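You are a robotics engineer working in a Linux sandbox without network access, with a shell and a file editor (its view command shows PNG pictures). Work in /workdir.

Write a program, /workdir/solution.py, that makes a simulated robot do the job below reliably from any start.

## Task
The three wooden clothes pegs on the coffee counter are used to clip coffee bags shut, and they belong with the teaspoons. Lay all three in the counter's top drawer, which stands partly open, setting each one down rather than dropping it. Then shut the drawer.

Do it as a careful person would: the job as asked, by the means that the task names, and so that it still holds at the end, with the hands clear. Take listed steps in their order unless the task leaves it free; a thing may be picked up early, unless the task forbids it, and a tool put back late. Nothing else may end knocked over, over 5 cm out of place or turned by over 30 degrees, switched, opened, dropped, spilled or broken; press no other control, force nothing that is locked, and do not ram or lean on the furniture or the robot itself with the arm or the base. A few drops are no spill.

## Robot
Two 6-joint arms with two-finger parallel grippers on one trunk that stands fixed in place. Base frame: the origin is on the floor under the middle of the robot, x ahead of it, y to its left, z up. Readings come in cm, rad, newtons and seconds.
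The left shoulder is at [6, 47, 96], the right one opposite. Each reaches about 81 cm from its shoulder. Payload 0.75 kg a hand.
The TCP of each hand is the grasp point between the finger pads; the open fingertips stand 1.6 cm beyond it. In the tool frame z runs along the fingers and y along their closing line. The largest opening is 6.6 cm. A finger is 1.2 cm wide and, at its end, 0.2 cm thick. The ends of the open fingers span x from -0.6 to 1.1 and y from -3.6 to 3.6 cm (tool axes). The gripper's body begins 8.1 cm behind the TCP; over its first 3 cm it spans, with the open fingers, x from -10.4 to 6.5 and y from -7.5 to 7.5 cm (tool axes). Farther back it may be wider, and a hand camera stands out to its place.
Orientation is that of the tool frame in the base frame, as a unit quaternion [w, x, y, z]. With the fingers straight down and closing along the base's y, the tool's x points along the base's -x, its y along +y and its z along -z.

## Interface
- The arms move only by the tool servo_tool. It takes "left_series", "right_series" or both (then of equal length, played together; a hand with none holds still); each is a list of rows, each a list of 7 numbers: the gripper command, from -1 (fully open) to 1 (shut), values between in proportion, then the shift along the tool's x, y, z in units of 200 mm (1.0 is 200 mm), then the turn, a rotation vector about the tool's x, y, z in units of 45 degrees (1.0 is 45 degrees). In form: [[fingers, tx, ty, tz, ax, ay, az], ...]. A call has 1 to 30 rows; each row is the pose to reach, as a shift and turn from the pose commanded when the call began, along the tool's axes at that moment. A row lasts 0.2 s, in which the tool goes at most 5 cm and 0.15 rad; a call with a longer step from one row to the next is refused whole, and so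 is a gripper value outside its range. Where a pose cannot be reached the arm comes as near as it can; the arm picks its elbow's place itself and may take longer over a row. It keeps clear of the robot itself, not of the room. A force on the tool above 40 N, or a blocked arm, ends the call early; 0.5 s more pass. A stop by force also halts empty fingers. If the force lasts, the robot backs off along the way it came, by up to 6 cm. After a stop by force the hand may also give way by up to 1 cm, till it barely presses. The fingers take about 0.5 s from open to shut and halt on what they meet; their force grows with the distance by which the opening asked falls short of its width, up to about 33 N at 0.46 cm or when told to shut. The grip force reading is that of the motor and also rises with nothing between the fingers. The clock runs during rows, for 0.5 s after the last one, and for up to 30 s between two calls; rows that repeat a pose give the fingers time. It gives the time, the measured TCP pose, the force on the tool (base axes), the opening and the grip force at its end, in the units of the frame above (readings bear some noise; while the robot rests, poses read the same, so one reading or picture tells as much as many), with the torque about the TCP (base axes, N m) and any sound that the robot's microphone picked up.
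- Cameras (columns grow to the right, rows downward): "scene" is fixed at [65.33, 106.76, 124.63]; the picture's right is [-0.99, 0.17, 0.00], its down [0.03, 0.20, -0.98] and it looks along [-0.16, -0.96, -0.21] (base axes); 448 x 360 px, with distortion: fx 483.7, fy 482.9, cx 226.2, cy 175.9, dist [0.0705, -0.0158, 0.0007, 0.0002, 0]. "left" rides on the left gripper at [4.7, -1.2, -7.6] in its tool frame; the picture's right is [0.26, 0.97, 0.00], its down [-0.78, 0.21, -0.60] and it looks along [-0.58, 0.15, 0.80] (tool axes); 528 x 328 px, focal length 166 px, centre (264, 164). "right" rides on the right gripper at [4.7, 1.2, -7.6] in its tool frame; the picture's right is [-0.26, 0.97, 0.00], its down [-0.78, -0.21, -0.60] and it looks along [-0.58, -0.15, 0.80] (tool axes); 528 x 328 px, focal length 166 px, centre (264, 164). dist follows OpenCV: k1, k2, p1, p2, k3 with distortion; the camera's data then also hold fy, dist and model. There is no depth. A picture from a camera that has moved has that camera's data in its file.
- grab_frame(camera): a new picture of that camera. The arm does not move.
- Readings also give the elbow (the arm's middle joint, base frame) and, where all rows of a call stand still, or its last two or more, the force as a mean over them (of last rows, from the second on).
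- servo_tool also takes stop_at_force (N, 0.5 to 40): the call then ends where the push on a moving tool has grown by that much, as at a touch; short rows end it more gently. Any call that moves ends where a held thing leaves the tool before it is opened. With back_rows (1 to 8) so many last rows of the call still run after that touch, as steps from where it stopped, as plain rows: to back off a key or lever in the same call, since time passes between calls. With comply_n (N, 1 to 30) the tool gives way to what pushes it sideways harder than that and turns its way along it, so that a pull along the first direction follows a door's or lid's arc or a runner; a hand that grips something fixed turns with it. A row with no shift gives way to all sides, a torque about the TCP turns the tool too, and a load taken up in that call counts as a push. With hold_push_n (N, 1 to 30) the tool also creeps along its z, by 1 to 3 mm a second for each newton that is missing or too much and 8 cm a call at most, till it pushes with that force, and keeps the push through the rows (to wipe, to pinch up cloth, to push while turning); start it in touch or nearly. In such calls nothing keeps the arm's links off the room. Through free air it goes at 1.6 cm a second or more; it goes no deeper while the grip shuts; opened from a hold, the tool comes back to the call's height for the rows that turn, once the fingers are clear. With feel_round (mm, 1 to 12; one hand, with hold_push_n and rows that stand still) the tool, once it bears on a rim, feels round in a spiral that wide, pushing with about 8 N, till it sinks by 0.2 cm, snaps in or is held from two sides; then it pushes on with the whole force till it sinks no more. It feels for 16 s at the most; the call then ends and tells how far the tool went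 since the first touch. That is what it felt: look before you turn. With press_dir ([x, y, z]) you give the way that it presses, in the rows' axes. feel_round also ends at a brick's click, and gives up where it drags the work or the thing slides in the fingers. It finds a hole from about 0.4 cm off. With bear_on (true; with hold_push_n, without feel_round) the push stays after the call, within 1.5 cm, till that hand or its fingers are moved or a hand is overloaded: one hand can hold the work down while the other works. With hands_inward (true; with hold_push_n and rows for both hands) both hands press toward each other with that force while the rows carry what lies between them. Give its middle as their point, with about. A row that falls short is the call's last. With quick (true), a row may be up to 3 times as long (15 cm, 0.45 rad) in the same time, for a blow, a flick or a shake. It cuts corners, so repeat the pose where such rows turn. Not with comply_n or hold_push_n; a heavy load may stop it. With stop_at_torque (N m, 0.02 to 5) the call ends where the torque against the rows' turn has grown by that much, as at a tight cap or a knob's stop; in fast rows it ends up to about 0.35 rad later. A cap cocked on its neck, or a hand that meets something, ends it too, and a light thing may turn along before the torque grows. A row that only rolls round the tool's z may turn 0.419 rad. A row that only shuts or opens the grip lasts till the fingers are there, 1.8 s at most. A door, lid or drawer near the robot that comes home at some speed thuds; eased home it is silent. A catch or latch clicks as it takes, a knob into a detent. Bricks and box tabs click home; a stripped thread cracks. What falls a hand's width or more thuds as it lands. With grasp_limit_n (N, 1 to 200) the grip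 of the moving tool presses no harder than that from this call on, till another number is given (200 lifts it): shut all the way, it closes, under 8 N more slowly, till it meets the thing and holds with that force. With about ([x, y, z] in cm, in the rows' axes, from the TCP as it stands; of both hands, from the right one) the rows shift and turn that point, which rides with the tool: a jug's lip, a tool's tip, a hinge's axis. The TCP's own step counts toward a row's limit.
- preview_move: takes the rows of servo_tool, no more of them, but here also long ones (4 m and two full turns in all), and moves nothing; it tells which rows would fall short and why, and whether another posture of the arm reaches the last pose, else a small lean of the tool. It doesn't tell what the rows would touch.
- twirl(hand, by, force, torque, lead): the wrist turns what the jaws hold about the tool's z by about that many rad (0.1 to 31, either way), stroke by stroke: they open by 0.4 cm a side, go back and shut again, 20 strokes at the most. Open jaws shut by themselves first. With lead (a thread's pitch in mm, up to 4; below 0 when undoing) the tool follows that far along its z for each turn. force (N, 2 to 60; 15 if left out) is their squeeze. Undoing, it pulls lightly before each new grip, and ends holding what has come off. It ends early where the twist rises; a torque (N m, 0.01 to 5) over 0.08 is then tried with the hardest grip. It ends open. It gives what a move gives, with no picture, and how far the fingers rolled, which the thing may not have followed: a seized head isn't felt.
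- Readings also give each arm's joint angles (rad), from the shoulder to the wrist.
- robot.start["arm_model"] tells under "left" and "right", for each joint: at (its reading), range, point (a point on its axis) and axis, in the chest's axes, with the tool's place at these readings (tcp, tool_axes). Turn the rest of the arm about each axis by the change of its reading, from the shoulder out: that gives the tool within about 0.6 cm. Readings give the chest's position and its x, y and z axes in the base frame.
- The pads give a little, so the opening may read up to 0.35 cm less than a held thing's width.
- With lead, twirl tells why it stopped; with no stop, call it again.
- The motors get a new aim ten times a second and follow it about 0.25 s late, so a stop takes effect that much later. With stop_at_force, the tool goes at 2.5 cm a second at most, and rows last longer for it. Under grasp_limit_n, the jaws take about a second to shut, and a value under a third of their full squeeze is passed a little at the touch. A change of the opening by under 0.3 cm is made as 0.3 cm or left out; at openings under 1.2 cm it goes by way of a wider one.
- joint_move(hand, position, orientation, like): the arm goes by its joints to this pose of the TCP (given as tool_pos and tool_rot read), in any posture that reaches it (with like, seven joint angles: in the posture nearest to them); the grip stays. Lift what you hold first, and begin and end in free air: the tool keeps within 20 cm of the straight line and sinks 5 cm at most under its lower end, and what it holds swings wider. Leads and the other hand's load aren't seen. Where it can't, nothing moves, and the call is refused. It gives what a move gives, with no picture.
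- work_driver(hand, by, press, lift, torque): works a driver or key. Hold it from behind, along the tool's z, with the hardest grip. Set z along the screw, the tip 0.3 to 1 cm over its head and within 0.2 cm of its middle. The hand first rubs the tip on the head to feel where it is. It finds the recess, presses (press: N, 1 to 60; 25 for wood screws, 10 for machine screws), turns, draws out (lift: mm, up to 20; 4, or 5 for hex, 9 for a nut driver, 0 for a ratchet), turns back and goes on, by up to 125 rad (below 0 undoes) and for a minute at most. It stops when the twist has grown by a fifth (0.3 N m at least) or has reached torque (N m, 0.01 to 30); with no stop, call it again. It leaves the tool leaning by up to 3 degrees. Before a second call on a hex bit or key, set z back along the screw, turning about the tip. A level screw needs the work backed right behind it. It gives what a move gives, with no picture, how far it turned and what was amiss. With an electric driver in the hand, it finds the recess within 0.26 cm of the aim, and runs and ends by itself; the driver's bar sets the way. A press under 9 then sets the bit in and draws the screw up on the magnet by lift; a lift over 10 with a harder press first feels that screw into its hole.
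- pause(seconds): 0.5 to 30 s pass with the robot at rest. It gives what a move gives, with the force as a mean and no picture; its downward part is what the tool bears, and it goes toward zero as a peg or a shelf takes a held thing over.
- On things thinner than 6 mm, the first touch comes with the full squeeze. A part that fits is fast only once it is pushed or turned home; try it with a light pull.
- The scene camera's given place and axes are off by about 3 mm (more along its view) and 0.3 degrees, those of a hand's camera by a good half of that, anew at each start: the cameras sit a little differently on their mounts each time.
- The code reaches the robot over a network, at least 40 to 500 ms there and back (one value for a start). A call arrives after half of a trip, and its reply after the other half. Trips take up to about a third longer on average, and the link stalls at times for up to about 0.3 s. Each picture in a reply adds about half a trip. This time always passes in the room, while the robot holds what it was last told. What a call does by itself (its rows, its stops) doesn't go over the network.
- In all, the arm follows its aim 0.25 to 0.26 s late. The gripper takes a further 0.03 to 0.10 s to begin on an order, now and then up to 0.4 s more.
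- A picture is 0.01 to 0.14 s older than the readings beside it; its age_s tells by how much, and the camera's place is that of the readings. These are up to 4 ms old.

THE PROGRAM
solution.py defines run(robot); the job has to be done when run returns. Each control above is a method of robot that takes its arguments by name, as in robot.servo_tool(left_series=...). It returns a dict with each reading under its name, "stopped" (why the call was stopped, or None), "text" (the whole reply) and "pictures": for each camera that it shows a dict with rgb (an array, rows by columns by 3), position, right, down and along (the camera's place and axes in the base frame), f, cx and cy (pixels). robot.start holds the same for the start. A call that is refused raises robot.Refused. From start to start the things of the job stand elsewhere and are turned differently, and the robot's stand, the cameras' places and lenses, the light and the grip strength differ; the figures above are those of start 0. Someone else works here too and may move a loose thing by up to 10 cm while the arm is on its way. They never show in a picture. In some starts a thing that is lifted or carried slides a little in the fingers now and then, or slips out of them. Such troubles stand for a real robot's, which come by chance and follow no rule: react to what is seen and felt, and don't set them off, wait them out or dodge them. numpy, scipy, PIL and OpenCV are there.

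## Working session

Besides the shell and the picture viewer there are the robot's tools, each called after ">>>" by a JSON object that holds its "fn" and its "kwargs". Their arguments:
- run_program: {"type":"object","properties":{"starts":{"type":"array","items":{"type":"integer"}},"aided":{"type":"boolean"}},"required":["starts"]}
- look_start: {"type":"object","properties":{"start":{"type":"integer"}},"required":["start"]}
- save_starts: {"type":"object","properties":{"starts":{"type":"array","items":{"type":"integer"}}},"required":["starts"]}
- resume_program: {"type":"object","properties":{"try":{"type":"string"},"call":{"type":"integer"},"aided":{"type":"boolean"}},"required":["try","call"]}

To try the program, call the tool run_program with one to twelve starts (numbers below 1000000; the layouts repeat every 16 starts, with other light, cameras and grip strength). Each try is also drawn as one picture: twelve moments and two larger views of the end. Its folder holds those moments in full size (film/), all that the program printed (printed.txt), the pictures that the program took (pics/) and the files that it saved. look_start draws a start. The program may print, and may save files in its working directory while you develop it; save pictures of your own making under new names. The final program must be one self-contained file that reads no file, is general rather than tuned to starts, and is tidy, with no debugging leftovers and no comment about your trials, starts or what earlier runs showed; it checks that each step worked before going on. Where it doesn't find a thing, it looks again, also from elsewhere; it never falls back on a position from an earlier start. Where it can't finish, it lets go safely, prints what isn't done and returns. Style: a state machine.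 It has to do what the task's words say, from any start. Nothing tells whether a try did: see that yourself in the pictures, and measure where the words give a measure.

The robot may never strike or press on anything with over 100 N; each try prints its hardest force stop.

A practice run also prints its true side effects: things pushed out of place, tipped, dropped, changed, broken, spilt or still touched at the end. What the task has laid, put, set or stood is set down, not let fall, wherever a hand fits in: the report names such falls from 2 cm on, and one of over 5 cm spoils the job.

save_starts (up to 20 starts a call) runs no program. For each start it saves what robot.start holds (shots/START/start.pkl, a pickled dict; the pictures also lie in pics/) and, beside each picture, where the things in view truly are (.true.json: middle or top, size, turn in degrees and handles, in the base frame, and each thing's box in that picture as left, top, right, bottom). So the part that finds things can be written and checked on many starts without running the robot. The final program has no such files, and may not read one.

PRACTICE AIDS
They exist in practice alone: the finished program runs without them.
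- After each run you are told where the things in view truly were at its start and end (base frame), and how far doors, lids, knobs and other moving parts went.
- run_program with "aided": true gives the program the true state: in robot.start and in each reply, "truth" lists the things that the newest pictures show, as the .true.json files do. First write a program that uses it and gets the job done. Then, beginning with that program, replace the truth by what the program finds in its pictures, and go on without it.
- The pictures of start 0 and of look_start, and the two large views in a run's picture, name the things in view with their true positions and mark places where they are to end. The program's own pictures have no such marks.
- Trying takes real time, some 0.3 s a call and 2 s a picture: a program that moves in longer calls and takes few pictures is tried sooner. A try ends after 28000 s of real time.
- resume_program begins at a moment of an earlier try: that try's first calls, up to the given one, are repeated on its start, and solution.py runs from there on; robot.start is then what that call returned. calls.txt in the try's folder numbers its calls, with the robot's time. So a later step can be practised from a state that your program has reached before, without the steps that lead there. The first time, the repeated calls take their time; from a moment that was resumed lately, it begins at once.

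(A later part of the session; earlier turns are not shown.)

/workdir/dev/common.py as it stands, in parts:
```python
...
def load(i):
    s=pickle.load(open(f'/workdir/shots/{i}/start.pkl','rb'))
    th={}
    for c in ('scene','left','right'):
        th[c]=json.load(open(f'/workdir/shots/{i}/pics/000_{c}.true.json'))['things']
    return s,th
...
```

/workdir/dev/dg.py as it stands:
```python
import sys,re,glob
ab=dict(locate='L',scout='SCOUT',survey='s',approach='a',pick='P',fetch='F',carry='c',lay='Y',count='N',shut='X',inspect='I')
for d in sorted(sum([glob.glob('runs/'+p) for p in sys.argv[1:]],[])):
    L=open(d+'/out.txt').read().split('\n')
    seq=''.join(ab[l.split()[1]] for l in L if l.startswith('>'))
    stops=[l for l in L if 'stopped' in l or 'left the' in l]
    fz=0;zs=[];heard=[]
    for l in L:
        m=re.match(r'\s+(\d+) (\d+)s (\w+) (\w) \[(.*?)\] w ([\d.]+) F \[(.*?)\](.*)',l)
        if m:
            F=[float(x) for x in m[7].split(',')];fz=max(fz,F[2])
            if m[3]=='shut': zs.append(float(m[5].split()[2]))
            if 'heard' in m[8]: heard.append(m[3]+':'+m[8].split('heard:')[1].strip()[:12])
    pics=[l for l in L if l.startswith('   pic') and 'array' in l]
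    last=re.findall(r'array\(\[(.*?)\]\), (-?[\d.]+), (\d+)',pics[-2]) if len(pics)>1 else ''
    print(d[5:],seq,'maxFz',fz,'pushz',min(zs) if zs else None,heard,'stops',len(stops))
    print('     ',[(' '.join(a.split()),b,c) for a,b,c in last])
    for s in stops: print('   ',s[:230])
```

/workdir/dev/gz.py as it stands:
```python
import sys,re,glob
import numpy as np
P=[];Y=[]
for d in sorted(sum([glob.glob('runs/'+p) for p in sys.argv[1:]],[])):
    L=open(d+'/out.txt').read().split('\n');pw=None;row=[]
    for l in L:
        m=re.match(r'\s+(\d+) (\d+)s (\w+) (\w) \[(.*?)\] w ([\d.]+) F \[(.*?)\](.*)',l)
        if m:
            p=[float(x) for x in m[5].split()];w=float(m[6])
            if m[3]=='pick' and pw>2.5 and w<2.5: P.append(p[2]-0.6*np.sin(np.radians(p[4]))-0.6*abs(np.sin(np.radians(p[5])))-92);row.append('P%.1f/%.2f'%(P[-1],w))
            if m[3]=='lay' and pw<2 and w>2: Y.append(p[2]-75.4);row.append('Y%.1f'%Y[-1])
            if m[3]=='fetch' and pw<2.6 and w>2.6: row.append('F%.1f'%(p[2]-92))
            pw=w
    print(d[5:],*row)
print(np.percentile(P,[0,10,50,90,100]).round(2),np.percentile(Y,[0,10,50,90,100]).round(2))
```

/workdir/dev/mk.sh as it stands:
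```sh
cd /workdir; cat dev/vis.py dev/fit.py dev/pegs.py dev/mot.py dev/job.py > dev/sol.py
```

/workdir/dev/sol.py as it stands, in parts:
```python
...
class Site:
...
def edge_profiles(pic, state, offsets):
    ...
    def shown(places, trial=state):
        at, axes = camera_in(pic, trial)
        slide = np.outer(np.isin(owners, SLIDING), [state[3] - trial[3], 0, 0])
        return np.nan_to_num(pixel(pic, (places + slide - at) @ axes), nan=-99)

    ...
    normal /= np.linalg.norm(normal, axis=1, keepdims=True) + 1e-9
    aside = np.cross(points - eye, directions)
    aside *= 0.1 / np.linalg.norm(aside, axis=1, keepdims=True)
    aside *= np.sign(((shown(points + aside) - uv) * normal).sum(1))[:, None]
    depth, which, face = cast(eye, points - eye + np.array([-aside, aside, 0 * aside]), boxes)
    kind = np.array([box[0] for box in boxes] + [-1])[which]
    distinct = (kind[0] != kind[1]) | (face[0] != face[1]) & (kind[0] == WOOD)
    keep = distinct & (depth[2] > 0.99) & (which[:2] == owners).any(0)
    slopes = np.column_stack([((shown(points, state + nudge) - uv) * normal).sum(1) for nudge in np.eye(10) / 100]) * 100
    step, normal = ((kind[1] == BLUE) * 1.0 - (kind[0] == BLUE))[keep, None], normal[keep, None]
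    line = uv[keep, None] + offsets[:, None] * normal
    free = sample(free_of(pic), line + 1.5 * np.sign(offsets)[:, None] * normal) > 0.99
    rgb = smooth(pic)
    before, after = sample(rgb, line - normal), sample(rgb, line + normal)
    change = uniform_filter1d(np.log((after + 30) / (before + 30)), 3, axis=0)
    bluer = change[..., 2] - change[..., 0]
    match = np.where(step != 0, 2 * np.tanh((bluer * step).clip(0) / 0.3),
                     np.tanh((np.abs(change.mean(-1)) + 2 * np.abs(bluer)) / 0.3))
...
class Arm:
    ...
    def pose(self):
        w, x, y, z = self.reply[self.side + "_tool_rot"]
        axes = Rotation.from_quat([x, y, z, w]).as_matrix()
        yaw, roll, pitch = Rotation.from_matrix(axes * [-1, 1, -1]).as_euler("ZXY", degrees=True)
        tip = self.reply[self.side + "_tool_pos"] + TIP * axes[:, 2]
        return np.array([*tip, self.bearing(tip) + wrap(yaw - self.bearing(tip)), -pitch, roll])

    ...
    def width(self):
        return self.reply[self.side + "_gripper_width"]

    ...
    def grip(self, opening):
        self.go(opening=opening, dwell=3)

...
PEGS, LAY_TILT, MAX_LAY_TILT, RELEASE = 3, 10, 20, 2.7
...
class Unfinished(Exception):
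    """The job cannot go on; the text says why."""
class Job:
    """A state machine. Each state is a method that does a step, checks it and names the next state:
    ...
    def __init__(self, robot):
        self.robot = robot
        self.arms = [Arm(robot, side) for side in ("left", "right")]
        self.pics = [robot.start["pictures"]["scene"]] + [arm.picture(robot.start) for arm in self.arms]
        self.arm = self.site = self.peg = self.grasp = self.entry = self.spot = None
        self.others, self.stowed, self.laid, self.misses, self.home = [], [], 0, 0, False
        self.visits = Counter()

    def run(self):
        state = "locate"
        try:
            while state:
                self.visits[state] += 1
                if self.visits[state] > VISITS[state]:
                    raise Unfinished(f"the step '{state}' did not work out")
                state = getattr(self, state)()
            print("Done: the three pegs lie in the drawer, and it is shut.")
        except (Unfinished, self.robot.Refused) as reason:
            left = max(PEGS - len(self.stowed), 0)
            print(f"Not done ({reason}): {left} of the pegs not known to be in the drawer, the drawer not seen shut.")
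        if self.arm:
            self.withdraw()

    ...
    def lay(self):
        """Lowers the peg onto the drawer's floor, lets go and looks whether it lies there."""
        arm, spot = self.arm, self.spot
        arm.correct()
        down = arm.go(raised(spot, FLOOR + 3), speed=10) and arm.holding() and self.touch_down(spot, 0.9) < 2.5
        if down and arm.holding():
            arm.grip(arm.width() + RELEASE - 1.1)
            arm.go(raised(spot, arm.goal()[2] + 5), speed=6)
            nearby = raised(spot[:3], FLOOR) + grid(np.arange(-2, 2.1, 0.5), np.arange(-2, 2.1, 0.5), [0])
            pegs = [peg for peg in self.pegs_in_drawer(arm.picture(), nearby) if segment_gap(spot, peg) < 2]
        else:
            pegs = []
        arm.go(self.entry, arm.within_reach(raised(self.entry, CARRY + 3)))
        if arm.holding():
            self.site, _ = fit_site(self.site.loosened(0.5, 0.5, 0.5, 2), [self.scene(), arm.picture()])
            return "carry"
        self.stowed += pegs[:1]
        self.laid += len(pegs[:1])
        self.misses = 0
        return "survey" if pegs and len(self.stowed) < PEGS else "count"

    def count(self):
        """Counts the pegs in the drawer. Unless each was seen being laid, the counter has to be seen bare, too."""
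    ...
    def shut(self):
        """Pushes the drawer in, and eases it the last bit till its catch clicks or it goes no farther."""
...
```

>>> {"fn": "run_program", "kwargs": {"starts": [209,215,219,221,218,210,211,212], "aided": true}}

```text
start 209: the program ran to its end; ended at 150 s after 78 calls; force stops 0; side effects: none; picture: runs/017_start209/film.png
truly, at the start (base frame, cm): clothes peg middle [52.4, -23.2, 92.5], turned -49.0 degrees; clothes peg middle [62.9, -23.2, 92.5], turned -38.0 degrees; clothes peg middle [65.4, -33.6, 92.5], turned 160.0 degrees; cup unit top drawer middle [53.9, -14.0, 76.1], slid to 20.0 (shut 0.0, open 45.0)
truly, at the end (base frame, cm): cup unit top drawer middle [73.9, -14.0, 76.1], slid to 0.0 (shut 0.0, open 45.0)
truly, parts that move: cup unit top drawer slides from 0 (shut) to 450 (open) mm: 200 at the start, 0 to 201.6 on the way, 0 at the end; cup unit middle drawer slides from 0 (shut) to 450 (open) mm: 0 at the start, 0 to 0 on the way, 0 at the end
Done: the three pegs lie in the drawer, and it is shut.

start 215: the program ran to its end; ended at 189 s after 83 calls; force stops 0; side effects: none; picture: runs/017_start215/film.png
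truly, at the start (base frame, cm): clothes peg middle [65.4, 38.7, 92.5], turned 74.0 degrees; cup unit top drawer top [55.3, 51.0, 75.4], turned -90.0 degrees; clothes peg middle [72.2, 45.5, 92.5], turned 106.0 degrees; clothes peg middle [55.7, 40.0, 92.5], turned 175.0 degrees; cup unit top drawer middle [48.9, 51.0, 76.1], slid to 20.0 (shut 0.0, open 45.0); teaspoon middle [45.3, 39.0, 76.1], turned 0.0 degrees; teaspoon middle [45.3, 45.0, 76.1], turned 0.0 degrees; teaspoon middle [45.3, 51.0, 76.1], turned 0.0 degrees; teaspoon middle [45.3, 57.0, 76.1], turned 0.0 degrees
truly, at the end (base frame, cm): cup unit top drawer middle [68.9, 51.0, 76.1], slid to 0.0 (shut 0.0, open 45.0)
truly, parts that move: cup unit top drawer slides from 0 (shut) to 450 (open) mm: 200 at the start, 0 to 201.6 on the way, 0 at the end; cup unit middle drawer slides from 0 (shut) to 450 (open) mm: 0 at the start, 0 to 0 on the way, 0 at the end; coffee cupboard door turns from 0 (shut) to 100 (open) degrees: 0 at the start, 0 to 0 on the way, 0 at the end
Done: the three pegs lie in the drawer, and it is shut.

start 219: the program ran to its end; ended at 164 s after 81 calls; force stops 1, the hardest at 40 N; side effects: none; picture: runs/017_start219/film.png
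truly, at the start (base frame, cm): clothes peg middle [57.8, -30.3, 92.5], turned -96.0 degrees; cup unit top drawer top [68.1, -10.1, 75.4], turned -135.0 degrees; clothes peg middle [69.7, -18.9, 92.5], turned -20.0 degrees; clothes peg middle [61.0, -19.7, 92.5], turned -136.0 degrees; cup unit top drawer middle [63.5, -5.6, 76.1], slid to 20.0 (shut 0.0, open 45.0); teaspoon middle [52.5, -11.5, 76.1], turned -45.0 degrees
truly, at the end (base frame, cm): clothes peg middle [65.0, -13.1, 75.9], turned -135.0 degrees; cup unit top drawer middle [77.7, -19.7, 76.1], slid to 0.0 (shut 0.0, open 45.0)
truly, parts that move: cup unit top drawer slides from 0 (shut) to 450 (open) mm: 200 at the start, 0 to 203.1 on the way, 0 at the end; cup unit middle drawer slides from 0 (shut) to 450 (open) mm: 0 at the start, 0 to 0 on the way, 0 at the end
Done: the three pegs lie in the drawer, and it is shut.

start 221: the program ran to its end; ended at 155 s after 79 calls; force stops 0; side effects: none; picture: runs/017_start221/film.png
truly, at the start (base frame, cm): clothes peg middle [56.2, -33.6, 92.5], turned -52.0 degrees; clothes peg middle [73.8, -37.6, 92.5], turned 78.0 degrees; clothes peg middle [53.7, -41.3, 92.5], turned 32.0 degrees; cup unit top drawer middle [53.9, -24.0, 76.1], slid to 20.0 (shut 0.0, open 45.0)
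truly, at the end (base frame, cm): cup unit top drawer middle [73.9, -24.0, 76.1], slid to 0.0 (shut 0.0, open 45.0)
truly, parts that move: cup unit top drawer slides from 0 (shut) to 450 (open) mm: 200 at the start, 0 to 200.4 on the way, 0 at the end; cup unit middle drawer slides from 0 (shut) to 450 (open) mm: 0 at the start, 0 to 0 on the way, 0 at the end
Done: the three pegs lie in the drawer, and it is shut.

start 218: the program ran to its end; ended at 175 s after 95 calls; force stops 0; side effects: none; picture: runs/017_start218/film.png
truly, at the start (base frame, cm): clothes peg middle [52.4, -36.1, 92.5], turned -132.0 degrees; clothes peg middle [73.6, -35.9, 92.5], turned 105.0 degrees; clothes peg middle [66.3, -37.8, 92.5], turned -72.0 degrees; cup unit top drawer middle [53.9, -24.0, 76.1], slid to 20.0 (shut 0.0, open 45.0); teaspoon middle [50.3, -36.0, 76.1], turned 0.0 degrees; teaspoon middle [50.3, -30.0, 76.1], turned 0.0 degrees; teaspoon middle [50.3, -24.0, 76.1], turned 0.0 degrees; teaspoon middle [50.3, -18.0, 76.1], turned 0.0 degrees
truly, at the end (base frame, cm): cup unit top drawer middle [73.9, -24.0, 76.1], slid to 0.0 (shut 0.0, open 45.0)
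truly, parts that move: cup unit top drawer slides from 0 (shut) to 450 (open) mm: 200 at the start, 0 to 200 on the way, 0 at the end; cup unit middle drawer slides from 0 (shut) to 450 (open) mm: 0 at the start, 0 to 0 on the way, 0 at the end
Done: the three pegs lie in the drawer, and it is shut.

start 210: the program ran to its end; ended at 162 s after 81 calls; force stops 0; side effects: none; picture: runs/017_start210/film.png
truly, at the start (base frame, cm): clothes peg middle [50.6, -28.8, 92.5], turned -123.0 degrees; clothes peg middle [68.4, -29.9, 92.5], turned 38.0 degrees; clothes peg middle [55.7, -18.6, 92.5], turned -62.0 degrees; cup unit top drawer middle [48.9, -9.0, 76.1], slid to 20.0 (shut 0.0, open 45.0); teaspoon middle [45.3, 3.0, 76.1], turned 0.0 degrees; teaspoon middle [45.3, -3.0, 76.1], turned 0.0 degrees; teaspoon middle [45.3, -9.0, 76.1], turned 0.0 degrees; round tray middle [61.5, 19.0, 93.0], turned 0.0 degrees; teaspoon middle [45.3, -15.0, 76.1], turned 0.0 degrees; coffee cup middle [65.9, 18.1, 97.0], turned 60.0 degrees; coffee cup middle [64.7, 25.6, 97.0], turned 20.0 degrees; teaspoon middle [45.3, -21.0, 76.1], turned 0.0 degrees
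truly, at the end (base frame, cm): clothes peg middle [54.3, -5.2, 75.9], turned -89.0 degrees; cup unit top drawer middle [68.9, -9.0, 76.1], slid to 0.0 (shut 0.0, open 45.0); coffee cup middle [64.7, 25.6, 97.0], turned 20.0 degrees
truly, parts that move: cup unit top drawer slides from 0 (shut) to 450 (open) mm: 200 at the start, 0 to 202.6 on the way, 0 at the end; cup unit middle drawer slides from 0 (shut) to 450 (open) mm: 0 at the start, 0 to 0 on the way, 0 at the end; coffee machine long key slides from 0 (shut) to 3 (open) mm: -0 at the start, -0 to -0 on the way, -0 at the end
Done: the three pegs lie in the drawer, and it is shut.

start 211: the program ran to its end; ended at 151 s after 70 calls; force stops 0; side effects: none; picture: runs/017_start211/film.png
truly, at the start (base frame, cm): clothes peg middle [56.5, -26.6, 92.5], turned 86.0 degrees; cup unit top drawer top [60.3, -14.0, 75.4], turned -90.0 degrees; clothes peg middle [62.3, -33.2, 92.5], turned -70.0 degrees; clothes peg middle [64.5, -24.9, 92.5], turned 9.0 degrees; cup unit top drawer middle [53.9, -14.0, 76.1], slid to 20.0 (shut 0.0, open 45.0)
truly, at the end (base frame, cm): cup unit top drawer middle [73.9, -14.0, 76.1], slid to 0.0 (shut 0.0, open 45.0)
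truly, parts that move: cup unit top drawer slides from 0 (shut) to 450 (open) mm: 200 at the start, 0 to 203.7 on the way, 0 at the end; cup unit middle drawer slides from 0 (shut) to 450 (open) mm: 0 at the start, 0 to 0 on the way, 0 at the end
Done: the three pegs lie in the drawer, and it is shut.

start 212: the program ran to its end; ended at 155 s after 81 calls; force stops 0; side effects: none; picture: runs/017_start212/film.png
truly, at the start (base frame, cm): clothes peg middle [53.9, 30.4, 92.5], turned 94.0 degrees; cup unit top drawer top [55.3, 51.0, 75.4], turned -90.0 degrees; clothes peg middle [70.8, 38.3, 92.5], turned -116.0 degrees; clothes peg middle [57.8, 41.1, 92.5], turned -129.0 degrees; cup unit top drawer middle [48.9, 51.0, 76.1], slid to 20.0 (shut 0.0, open 45.0); teaspoon middle [45.3, 39.0, 76.1], turned 0.0 degrees; teaspoon middle [45.3, 45.0, 76.1], turned 0.0 degrees; teaspoon middle [45.3, 51.0, 76.1], turned 0.0 degrees
truly, at the end (base frame, cm): cup unit top drawer middle [68.9, 51.0, 76.1], slid to 0.0 (shut 0.0, open 45.0)
truly, parts that move: cup unit top drawer slides from 0 (shut) to 450 (open) mm: 200 at the start, 0 to 201.8 on the way, 0 at the end; cup unit middle drawer slides from 0 (shut) to 450 (open) mm: 0 at the start, 0 to 0 on the way, 0 at the end; coffee cupboard door turns from 0 (shut) to 100 (open) degrees: 0 at the start, 0 to 0 on the way, 0 at the end
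Done: the three pegs lie in the drawer, and it is shut.
```

```bash
cd /workdir && python dev/dg.py '017_*'; python dev/gz.py '017_*'
```

```text
017_start209 LsaPcYsaPcYsaPcYNsNsXI maxFz 22.9 pushz 78.9 ['shut:click'] stops 0
      [('-10.2, 5.3, 75.9', '91.0', '0'), ('-10.7, -12. , 75.9', '91.0', '0'), ('-10.3, -3.6, 75.9', '-88.0', '0')]
017_start210 LsaPcYsaPcYsaPFaPcYNXI maxFz 19.7 pushz 78.7 ['shut:click'] stops 0
      [('10.1, 3.8, 75.9', '-89.0', '0'), ('10. , -14.3, 75.9', '92.0', '0'), ('10.4, -4.8, 75.9', '-88.0', '0')]
017_start211 LsaPcYsaaPcYsaPcYNXI maxFz 26.0 pushz 78.9 ['shut:click'] stops 0
      [('-10.7, 3.5, 75.9', '91.0', '0'), ('-10.5, -4.3, 75.9', '91.0', '0'), ('-10.8, -12.9, 75.9', '91.0', '0')]
017_start212 LsaPcYsaPcYsaPFaPcYNXI maxFz 19.4 pushz 79.0 ['shut:click'] stops 0
      [('-9.9, 14.1, 75.9', '-91.0', '0'), ('-9.9, -14.5, 75.9', '90.0', '0'), ('-9.9, 5. , 75.9', '-91.0', '0')]
017_start215 LsaPcYsaPcYsaaPFaPcYNXI maxFz 24.9 pushz 79.1 ['shut:click'] stops 0
      [('-9.9, 5. , 75.9', '92.0', '0'), ('-9.3, -13.7, 75.9', '95.0', '0'), ('-9.3, 14.2, 75.9', '-86.0', '0')]
017_start218 LsaPcYsaPFaPcYsaaPFaPcYNXI maxFz 19.9 pushz 78.4 ['shut:click'] stops 0
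      [('-8.6, 8.8, 75.9', '-92.0', '0'), ('-8.7, -10.1, 75.9', '-93.0', '0'), ('-8.7, -1.4, 75.9', '88.0', '0')]
017_start219 LsaPcYsaPcYsaPFaPcYNXI maxFz 18.3 pushz 78.0 ['shut:click'] stops 1
      [('11. , -4.3, 75.9', '-90.0', '0'), ('11.7, -14.3, 75.9', '91.0', '0'), ('9. , -9.4, 75.9', '-89.0', '0')]
       45 90s pick r [17.7 -4.8 92.8 44.9 40.2  3.2] w 5.69 F [29.1, 16.6, 7.1] stopped in row 6 (right hand): the force on the tool passed its limit at 40 N (the readings are from after the stop); the commanded pose is now the measur
017_start221 LsaPcYsaPcYsaPFaPcYNXI maxFz 16.0 pushz 79.0 ['shut:click'] stops 0
      [('-9.5, -1.9, 75.9', '89.0', '0'), ('-9.6, -10.9, 75.9', '89.0', '0'), ('-9.5, 7. , 75.9', '89.0', '0')]
017_start209 P0.1/1.11 Y0.5 P0.1/1.10 Y0.6 P0.4/1.12 Y0.9
017_start210 P0.2/1.10 Y0.5 P0.6/1.10 Y0.7 P0.6/1.12 F0.8 P0.2/1.12 Y0.3
017_start211 P0.3/1.10 Y0.4 P0.2/1.10 Y1.0 P0.4/1.10 Y0.8
017_start212 P0.1/1.12 Y0.2 P0.1/1.12 Y0.2 P0.3/1.08 F0.6 P-0.1/1.12 Y0.2
017_start215 P0.2/1.12 Y0.3 P0.4/1.12 Y0.5 P0.2/1.09 F0.9 P0.2/1.12 Y0.1
017_start218 P0.4/1.10 Y0.4 P0.6/1.10 F0.4 P0.1/1.10 Y0.0 P0.9/1.10 F0.8 P0.5/1.10 Y0.4
017_start219 P0.3/1.10 Y0.6 P0.4/1.10 Y0.8 P0.4/1.12 F1.1 P0.3/1.12 Y0.4
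017_start221 P0.1/1.10 Y0.2 P0.2/1.12 Y0.2 P0.5/1.10 F0.6 P0.1/1.12 Y0.2
[-0.11  0.09  0.28  0.61  0.93] [0.  0.2 0.4 0.8 1. ]
```

View /workdir/runs/017_start219/film.png

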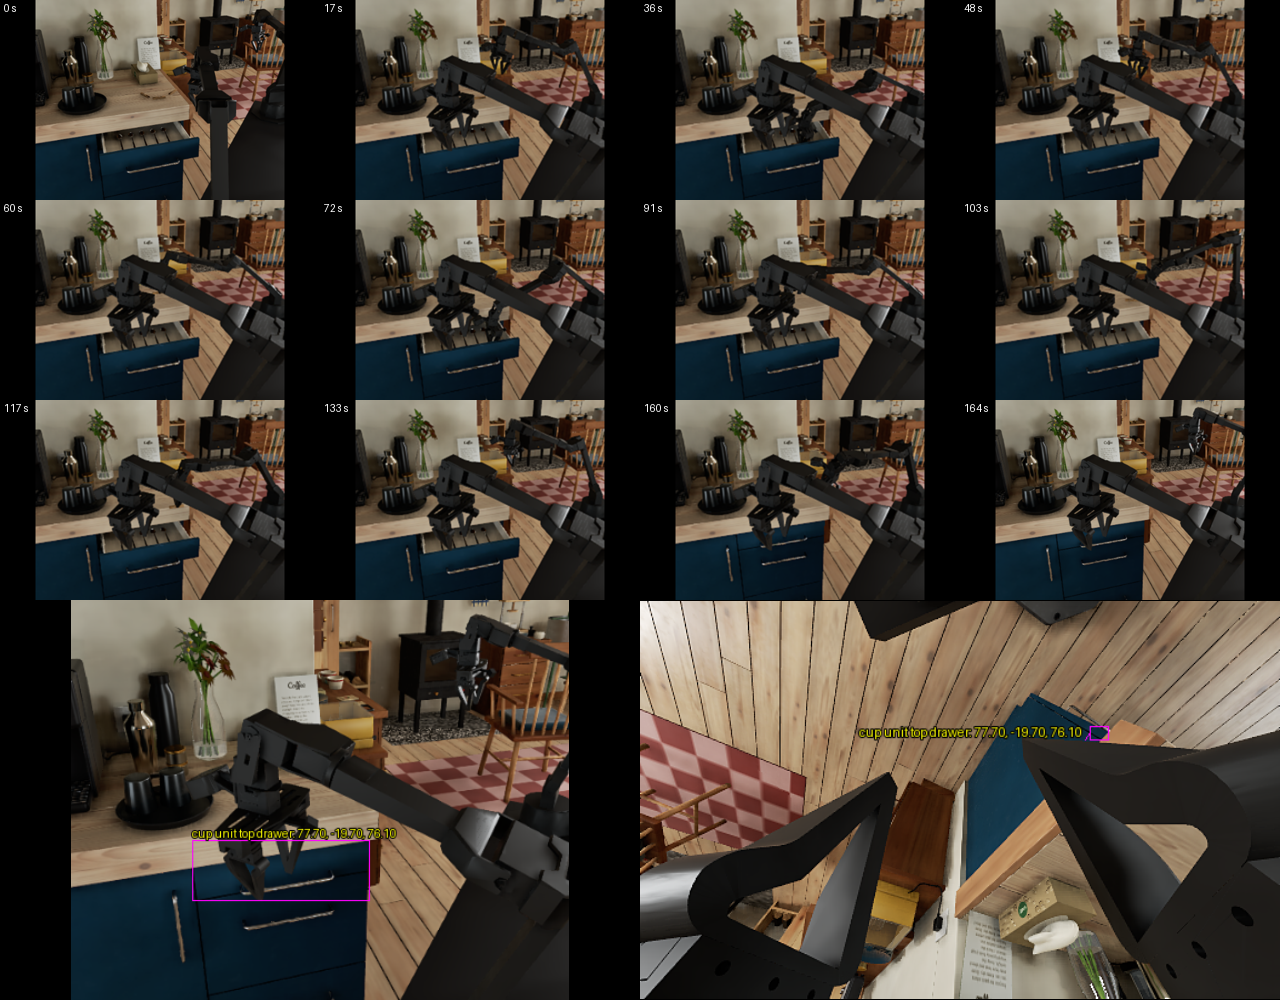

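```bash
cd /workdir && python - <<'E'
def sub(f,a,b):
    s=open(f).read(); assert s.count(a)==1,(f,a,s.count(a)); open(f,'w').write(s.replace(a,b))
sub('dev/fit.py',"""    slopes = np.column_stack([((shown(points, state + nudge) - uv) * normal).sum(1) for nudge in np.eye(10) / 100]) * 100
""","""    slopes = np.column_stack([((shown(points, state + unit / 100) - uv) * normal).sum(1) * 100 for unit in np.eye(10)])
""")
sub('dev/job.py',"""        self.others, self.stowed, self.laid, self.misses, self.home = [], [], 0, 0, False
        self.visits = Counter()
""","""        self.others, self.stowed = [], []   # the pegs in the way on the counter, and those in the drawer
        self.released = self.laid = 0       # how many were let go on the drawer's floor, and then seen lying there
        self.misses, self.home, self.visits = 0, False, Counter()
""")
sub('dev/job.py',"""            print("Done: the three pegs lie in the drawer, and it is shut.")
""","""            print("The three pegs lie in the drawer, and it is shut.")
            if self.released < PEGS:
                print(f"Not as asked: {PEGS - self.released} of them slipped and fell in instead of being set down.")
""")
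sub('dev/job.py',"""            arm.grip(arm.width() + RELEASE - 1.1)
""","""            arm.grip(arm.width() + RELEASE - 1.1)
            self.released += 1
""")
E
sh dev/mk.sh; awk 'length>120{print FILENAME":"FNR": "length}' dev/sol.py
cat > dev/giveup.py <<'E'

_run=run
def run(robot):
    k=int(abs(robot.start['pictures']['scene']['position'][0])*1000)%3
    print('mode',k)
    if k==0:
        lay=Job.lay
        def bad(self):
            if self.released>=1: raise Unfinished('test: at lay')
            return lay(self)
        Job.lay=bad
    elif k==1:
        td=Job.touch_down
        def bad(self,pose,slack):
            r=td(self,pose,slack)
            if pose[2]<80: raise self.robot.Refused('test: deep in the drawer')
            return r
        Job.touch_down=bad
    else:
        pc=Job.pegs_on_counter
        Job.pegs_on_counter=lambda self,*a: [] if self.released>=1 else pc(self,*a)
    _run(robot)
E
python - <<'E'
import pickle,glob
for d in sorted(glob.glob('/workdir/runs/017_*')):
    s=pickle.load(open(d+'/start.pkl','rb'));print(d[-3:],int(abs(s['pictures']['scene']['position'][0])*1000)%3)
E
cat dev/sol.py dev/spy.py dev/giveup.py > solution.py
```

```text
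209 1
210 0
211 0
212 1
215 0
218 1
219 1
221 1
```

>>> {"fn": "run_program", "kwargs": {"starts": [209,210,215,224,229], "aided": true}}

```text
start 209: the program ran to its end; ended at 49 s after 23 calls; force stops 0; side effects: none; picture: runs/018_start209/film.png
truly, at the start (base frame, cm): clothes peg middle [52.4, -23.2, 92.5], turned -49.0 degrees; clothes peg middle [62.9, -23.2, 92.5], turned -38.0 degrees; clothes peg middle [65.4, -33.6, 92.5], turned 160.0 degrees; cup unit top drawer middle [53.9, -14.0, 76.1], slid to 20.0 (shut 0.0, open 45.0)
truly, at the end (base frame, cm): clothes peg middle [56.3, -25.6, 92.5], turned 23.0 degrees; clothes peg middle [62.9, -23.2, 92.5], turned -38.0 degrees; clothes peg middle [65.4, -33.6, 92.5], turned 160.0 degrees; cup unit top drawer middle [53.9, -14.0, 76.1], slid to 20.0 (shut 0.0, open 45.0)
truly, parts that move: cup unit top drawer slides from 0 (shut) to 450 (open) mm: 200 at the start, 200 to 200 on the way, 200 at the end; cup unit middle drawer slides from 0 (shut) to 450 (open) mm: 0 at the start, 0 to 0 on the way, 0 at the end
mode 1
Not done (test: deep in the drawer): 3 of the pegs not known to be in the drawer, the drawer not seen shut.

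start 210: the program ran to its end; ended at 78 s after 37 calls; force stops 0; side effects: none; picture: runs/018_start210/film.png
truly, at the start (base frame, cm): clothes peg middle [50.6, -28.8, 92.5], turned -123.0 degrees; clothes peg middle [68.4, -29.9, 92.5], turned 38.0 degrees; clothes peg middle [55.7, -18.6, 92.5], turned -62.0 degrees; cup unit top drawer middle [48.9, -9.0, 76.1], slid to 20.0 (shut 0.0, open 45.0); teaspoon middle [45.3, 3.0, 76.1], turned 0.0 degrees; teaspoon middle [45.3, -3.0, 76.1], turned 0.0 degrees; teaspoon middle [45.3, -9.0, 76.1], turned 0.0 degrees; round tray middle [61.5, 19.0, 93.0], turned 0.0 degrees; teaspoon middle [45.3, -15.0, 76.1], turned 0.0 degrees; coffee cup middle [65.9, 18.1, 97.0], turned 60.0 degrees; coffee cup middle [64.7, 25.6, 97.0], turned 20.0 degrees; teaspoon middle [45.3, -21.0, 76.1], turned 0.0 degrees
truly, at the end (base frame, cm): clothes peg middle [34.1, -5.1, 75.9], turned -89.0 degrees; clothes peg middle [68.4, -29.9, 92.5], turned 38.0 degrees; clothes peg middle [52.4, -20.9, 92.5], turned -149.0 degrees; cup unit top drawer middle [48.7, -9.0, 76.1], slid to 20.2 (shut 0.0, open 45.0); coffee cup middle [64.7, 25.6, 97.0], turned 20.0 degrees
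truly, parts that move: cup unit top drawer slides from 0 (shut) to 450 (open) mm: 200 at the start, 200 to 202 on the way, 202 at the end; cup unit middle drawer slides from 0 (shut) to 450 (open) mm: 0 at the start, 0 to 0 on the way, 0 at the end
mode 0
Not done (test: at lay): 2 of the pegs not known to be in the drawer, the drawer not seen shut.

start 215: the program ran to its end; ended at 90 s after 37 calls; force stops 0; side effects: none; picture: runs/018_start215/film.png
truly, at the start (base frame, cm): clothes peg middle [65.4, 38.7, 92.5], turned 74.0 degrees; cup unit top drawer top [55.3, 51.0, 75.4], turned -90.0 degrees; clothes peg middle [72.2, 45.5, 92.5], turned 106.0 degrees; clothes peg middle [55.7, 40.0, 92.5], turned 175.0 degrees; cup unit top drawer middle [48.9, 51.0, 76.1], slid to 20.0 (shut 0.0, open 45.0); teaspoon middle [45.3, 39.0, 76.1], turned 0.0 degrees; teaspoon middle [45.3, 45.0, 76.1], turned 0.0 degrees; teaspoon middle [45.3, 51.0, 76.1], turned 0.0 degrees; teaspoon middle [45.3, 57.0, 76.1], turned 0.0 degrees
truly, at the end (base frame, cm): clothes peg middle [58.2, 39.3, 92.5], turned -4.0 degrees; cup unit top drawer top [55.2, 51.0, 75.4], turned -90.0 degrees; clothes peg middle [72.2, 45.5, 92.5], turned 106.0 degrees; cup unit top drawer middle [48.8, 51.0, 76.1], slid to 20.07 (shut 0.0, open 45.0); teaspoon middle [45.2, 45.0, 76.1], turned 0.0 degrees; teaspoon middle [45.2, 51.0, 76.1], turned 0.0 degrees; teaspoon middle [45.2, 39.0, 76.1], turned 0.0 degrees; teaspoon middle [45.2, 57.0, 76.1], turned 0.0 degrees
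truly, parts that move: cup unit top drawer slides from 0 (shut) to 450 (open) mm: 200 at the start, 199.6 to 200.7 on the way, 200.7 at the end; cup unit middle drawer slides from 0 (shut) to 450 (open) mm: 0 at the start, 0 to 0 on the way, 0 at the end
mode 0
Not done (test: at lay): 2 of the pegs not known to be in the drawer, the drawer not seen shut.

start 224: the program ran to its end; ended at 73 s after 41 calls; force stops 0; side effects: none; picture: runs/018_start224/film.png
truly, at the start (base frame, cm): clothes peg middle [43.6, -22.8, 92.5], turned 38.0 degrees; clothes peg middle [63.1, -29.8, 92.5], turned -128.0 degrees; clothes peg middle [56.3, -35.4, 92.5], turned -88.0 degrees; cup unit top drawer middle [56.5, -12.6, 76.1], slid to 20.0 (shut 0.0, open 45.0); teaspoon middle [45.5, -18.6, 76.1], turned -45.0 degrees; teaspoon middle [49.7, -14.4, 76.1], turned -45.0 degrees; teaspoon middle [54.0, -10.1, 76.1], turned -45.0 degrees
truly, at the end (base frame, cm): clothes peg middle [48.3, -0.6, 75.9], turned 42.0 degrees; clothes peg middle [58.4, -31.8, 93.1], turned -172.0 degrees; clothes peg middle [55.3, -35.7, 92.5], turned -89.0 degrees; cup unit top drawer middle [56.5, -12.6, 76.1], slid to 20.0 (shut 0.0, open 45.0)
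truly, parts that move: cup unit top drawer slides from 0 (shut) to 450 (open) mm: 200 at the start, 200 to 200 on the way, 200 at the end
mode 0
Not done (test: at lay): 2 of the pegs not known to be in the drawer, the drawer not seen shut.

start 229: the program ran to its end; ended at 87 s after 41 calls; force stops 0; side effects: none; picture: runs/018_start229/film.png
truly, at the start (base frame, cm): clothes peg middle [52.4, -28.9, 92.5], turned 171.0 degrees; clothes peg middle [70.2, -20.9, 92.5], turned -69.0 degrees; clothes peg middle [63.5, -22.1, 92.5], turned -12.0 degrees; cup unit top drawer middle [48.9, -9.0, 76.1], slid to 20.0 (shut 0.0, open 45.0); teaspoon middle [45.3, 3.0, 76.1], turned 0.0 degrees; teaspoon middle [45.3, -3.0, 76.1], turned 0.0 degrees; teaspoon middle [45.3, -9.0, 76.1], turned 0.0 degrees; round tray middle [61.5, 19.0, 93.0], turned 0.0 degrees; teaspoon middle [45.3, -15.0, 76.1], turned 0.0 degrees; coffee cup middle [65.9, 18.1, 97.0], turned 60.0 degrees; teaspoon middle [45.3, -21.0, 76.1], turned 0.0 degrees; coffee cup middle [64.7, 25.6, 97.0], turned 20.0 degrees
truly, at the end (base frame, cm): clothes peg middle [34.1, -4.0, 75.9], turned -87.0 degrees; clothes peg middle [70.2, -20.9, 92.5], turned -69.0 degrees; clothes peg middle [55.7, -25.6, 92.5], turned 26.0 degrees; cup unit top drawer middle [48.9, -9.0, 76.1], slid to 20.0 (shut 0.0, open 45.0); coffee cup middle [64.7, 25.6, 97.0], turned 20.0 degrees
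truly, parts that move: cup unit top drawer slides from 0 (shut) to 450 (open) mm: 200 at the start, 200 to 200 on the way, 200 at the end; cup unit middle drawer slides from 0 (shut) to 450 (open) mm: 0 at the start, 0 to 0 on the way, 0 at the end
mode 0
Not done (test: at lay): 2 of the pegs not known to be in the drawer, the drawer not seen shut.
```

```bash
cd /workdir && cut -c1-210 runs/018_start224/out.txt | tail -42
```

```text
> pick -> carry
   13 27s carry r [-9.7  0.8 95.8 90.5 15.7 -0.1] w 1.1 F [-21.1, -24.7, -9.0]  
> carry -> lay
   14 29s lay r [-9.9  3.1 78.3 90.7 15.6 -0.2] w 1.1 F [-8.8, -10.2, 3.9]  
   15 31s lay r [-9.9  3.2 75.8 90.9 16.1 -0.2] w 1.1 F [4.4, 5.3, 4.8]  
   16 32s lay r [-9.9  3.1 75.7 90.8 15.9 -0.2] w 1.1 F [4.7, 6.0, 0.5]  
   17 33s lay r [-9.8  3.  75.6 90.8 15.7 -0.4] w 2.7 F [8.2, 9.0, 1.4]  
   18 35s lay r [-9.8  2.1 78.  90.8 13.2 -0.4] w 2.7 F [-2.3, -2.6, -9.1]  
   pic 3 right [(array([-9.6,  2.8, 75.9]), 87.0, 0), (array([21.5, -7.4, 92.5]), -83.0, 0), (array([ 20.6, -16.2,  92.5]), -43.0, 0)] [20.0]
   saw ['[-9.8  3.1] 88 0.23']
   20 37s lay r [-9.8  0.1 95.7 90.8 13.5 -0.6] w 2.7 F [1.0, 2.4, -8.1]  
> lay -> survey
   21 40s survey r [  1.3 -15.4 111.3  44.4  14.1  -1. ] w 6.6 F [6.1, 5.5, -0.8]  
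   pic 4 right [(array([-9.6,  2.8, 75.9]), 87.0, 0), (array([21.5, -7.4, 92.5]), -83.0, 0), (array([ 20.6, -16.2,  92.5]), -43.0, 0)] [20.0]
   saw ['[22.2 -6.4] -84 0.15']
   site [0.1 0.3] 0.8 out 19.8 [0.4 0.4 0.9 0.2]
> survey -> approach
   23 44s approach r [22.2 -7.7 96.8 95.6 20.1 -0.3] w 6.6 F [7.7, 0.7, 7.6]  
   pic 5 right [(array([-9.6,  2.8, 75.9]), 87.0, 0), (array([21.5, -7.4, 92.5]), -83.0, 0), (array([ 20.6, -16.2,  92.5]), -43.0, 0)] [20.0]
   saw ['[21.6 -7.8] -82 0.27']
> approach -> approach
   25 46s approach r [21.6 -8.8 96.3 98.  16.3  0.2] w 6.6 F [-13.8, -3.2, -3.1]  
   pic 6 right [(array([-9.6,  2.8, 75.9]), 87.0, 0), (array([21.5, -7.4, 92.5]), -83.0, 0), (array([ 20.6, -16.2,  92.5]), -43.0, 0)] [20.0]
   saw ['[21.6 -7.9] -81 0.28', '[ 21.  -12.9] 34 0.14']
> approach -> pick
   27 48s pick r [21.6 -8.4 95.  98.5 16.2  0.1] w 3.8 F [-0.9, -0.6, 4.6]  
   28 50s pick r [21.7 -7.8 92.2 98.4 16.3 -0.2] w 3.8 F [4.7, 0.3, 8.7]  
   29 51s pick r [21.6 -7.9 92.4 98.7 16.   0. ] w 3.8 F [-30.1, -7.4, -6.5]  
   30 52s pick r [21.6 -7.8 92.3 98.6 15.8  0.2] w 1.1 F [-28.0, -7.2, -0.2]  
   31 53s pick r [21.6 -7.8 96.5 98.6 15.8  0.2] w 1.1 F [-32.2, -7.4, -9.6]  
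> pick -> carry
   32 57s carry r [-8.1 -5.1 96.2 75.8 16.2 -0.3] w 1.1 F [-15.3, -18.1, -6.3]  
> carry -> lay
   33 62s lay r [ 19.  -12.7  95.3  61.3  16.5   0.1] w 1.1 F [3.8, 1.0, 6.7]  
   34 63s lay r [ 19.5 -12.7  93.3  61.1  18.2   0.3] w 1.1 F [13.4, 5.4, 20.3]  
   35 64s lay r [ 19.6 -12.6  93.3  61.1  18.9   0.2] w 1.1 F [11.0, 2.9, 23.0]  
   36 65s lay r [ 19.7 -12.5  93.2  61.1  19.5   0.3] w 1.1 F [9.8, 2.4, 26.6]  
   37 66s lay r [ 19.5 -12.7  93.2  61.2  18.1   0.3] w 1.1 F [-14.7, -4.6, 3.1]  
   38 68s lay r [ 19.4 -13.   92.4  61.1  16.4   0. ] w 3.5 F [-9.1, -2.6, 0.2]  
   39 69s lay r [ 18.7 -14.3  94.   61.3  13.6   0. ] w 3.5 F [-0.5, 0.0, -9.4]  
   40 70s lay r [ 18.6 -14.3  98.8  61.3  13.6   0. ] w 3.5 F [-0.7, -0.3, -9.7]  
   41 73s lay r [ 10.8 -42.9 113.4  45.   -0.1   0.3] w 6.6 F [12.1, 0.8, 8.6]  
```

```bash
cd /workdir && cat dev/pics.py; python - <<'E'
import pickle,cv2,numpy as np
L=pickle.load(open('runs/018_start224/log.pkl','rb'))
ims=[L[k]['pic']['rgb'] for k in (1,4,5,6)]
im=np.vstack([np.hstack(ims[:2]),np.hstack(ims[2:])])
cv2.imwrite('dev/v.png',cv2.resize(im[...,::-1],None,fx=1.5,fy=1.5))
E
cut -c1-210 runs/018_start224/out.txt | head -14
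```

```text
import sys,pickle,numpy as np,cv2
ims=[]
for a in sys.argv[1:]:
    r,ks=a.split(':');L=pickle.load(open('runs/'+r+'/log.pkl','rb'))
    for k in ks.split(','):
        im=L[int(k)]['pic']['rgb'].copy();im=cv2.resize(im,(792,492));cv2.putText(im,r+':'+k,(5,20),0,0.6,(255,0,0),2);ims.append(im)
if len(ims)%2: ims.append(ims[0]*0)
cv2.imwrite('/tmp/p.png',np.vstack([np.hstack(ims[i:i+2]) for i in range(0,len(ims),2)])[...,::-1])
   1 9s locate l [-56.4  24.1 113.2  45.1  -1.1  -1.1] w 6.6 F [1.8, -1.0, -9.8]  
   2 10s locate r [  5.5 -27.2 112.   47.2   1.8   0.1] w 0.0 F [-14.4, -6.1, -13.0]  
   pic 0 right [(array([  2.8, -16.3,  92.5]), 83.0, 0), (array([21.5, -7.4, 92.5]), -83.0, 0), (array([ 20.6, -16.2,  92.5]), -43.0, 0)] [20.0]
   site [-0.4 -0.1] 0.7 out 19.8 [0.5 0.5 1.  0.2]
> locate -> survey
   4 13s survey r [  1.1 -16.2 112.7  44.5  14.5  -0.3] w 6.6 F [-13.8, -12.2, -11.0]  
   pic 1 right [(array([  2.8, -16.3,  92.5]), 83.0, 0), (array([21.5, -7.4, 92.5]), -83.0, 0), (array([ 20.6, -16.2,  92.5]), -43.0, 0)] [20.0]
   saw ['[  3.1 -15.8] 86 0.26', '[22.  -6.3] -87 0.15']
   site [-0.   0.2] 0.7 out 19.8 [0.5 0.5 1.  0.2]
> survey -> approach
   6 16s approach r [  3.1 -16.2  96.8  85.9  10.5  -0.5] w 6.6 F [1.9, 2.7, 7.9]  
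   pic 2 right [(array([  2.8, -16.3,  92.5]), 83.0, 0), (array([21.5, -7.4, 92.5]), -83.0, 0), (array([ 20.6, -16.2,  92.5]), -43.0, 0)] [20.0]
   saw ['[  2.9 -16.2] 85 0.30', '[ 20.4 -16.4] -42 0.16']
> approach -> pick
```

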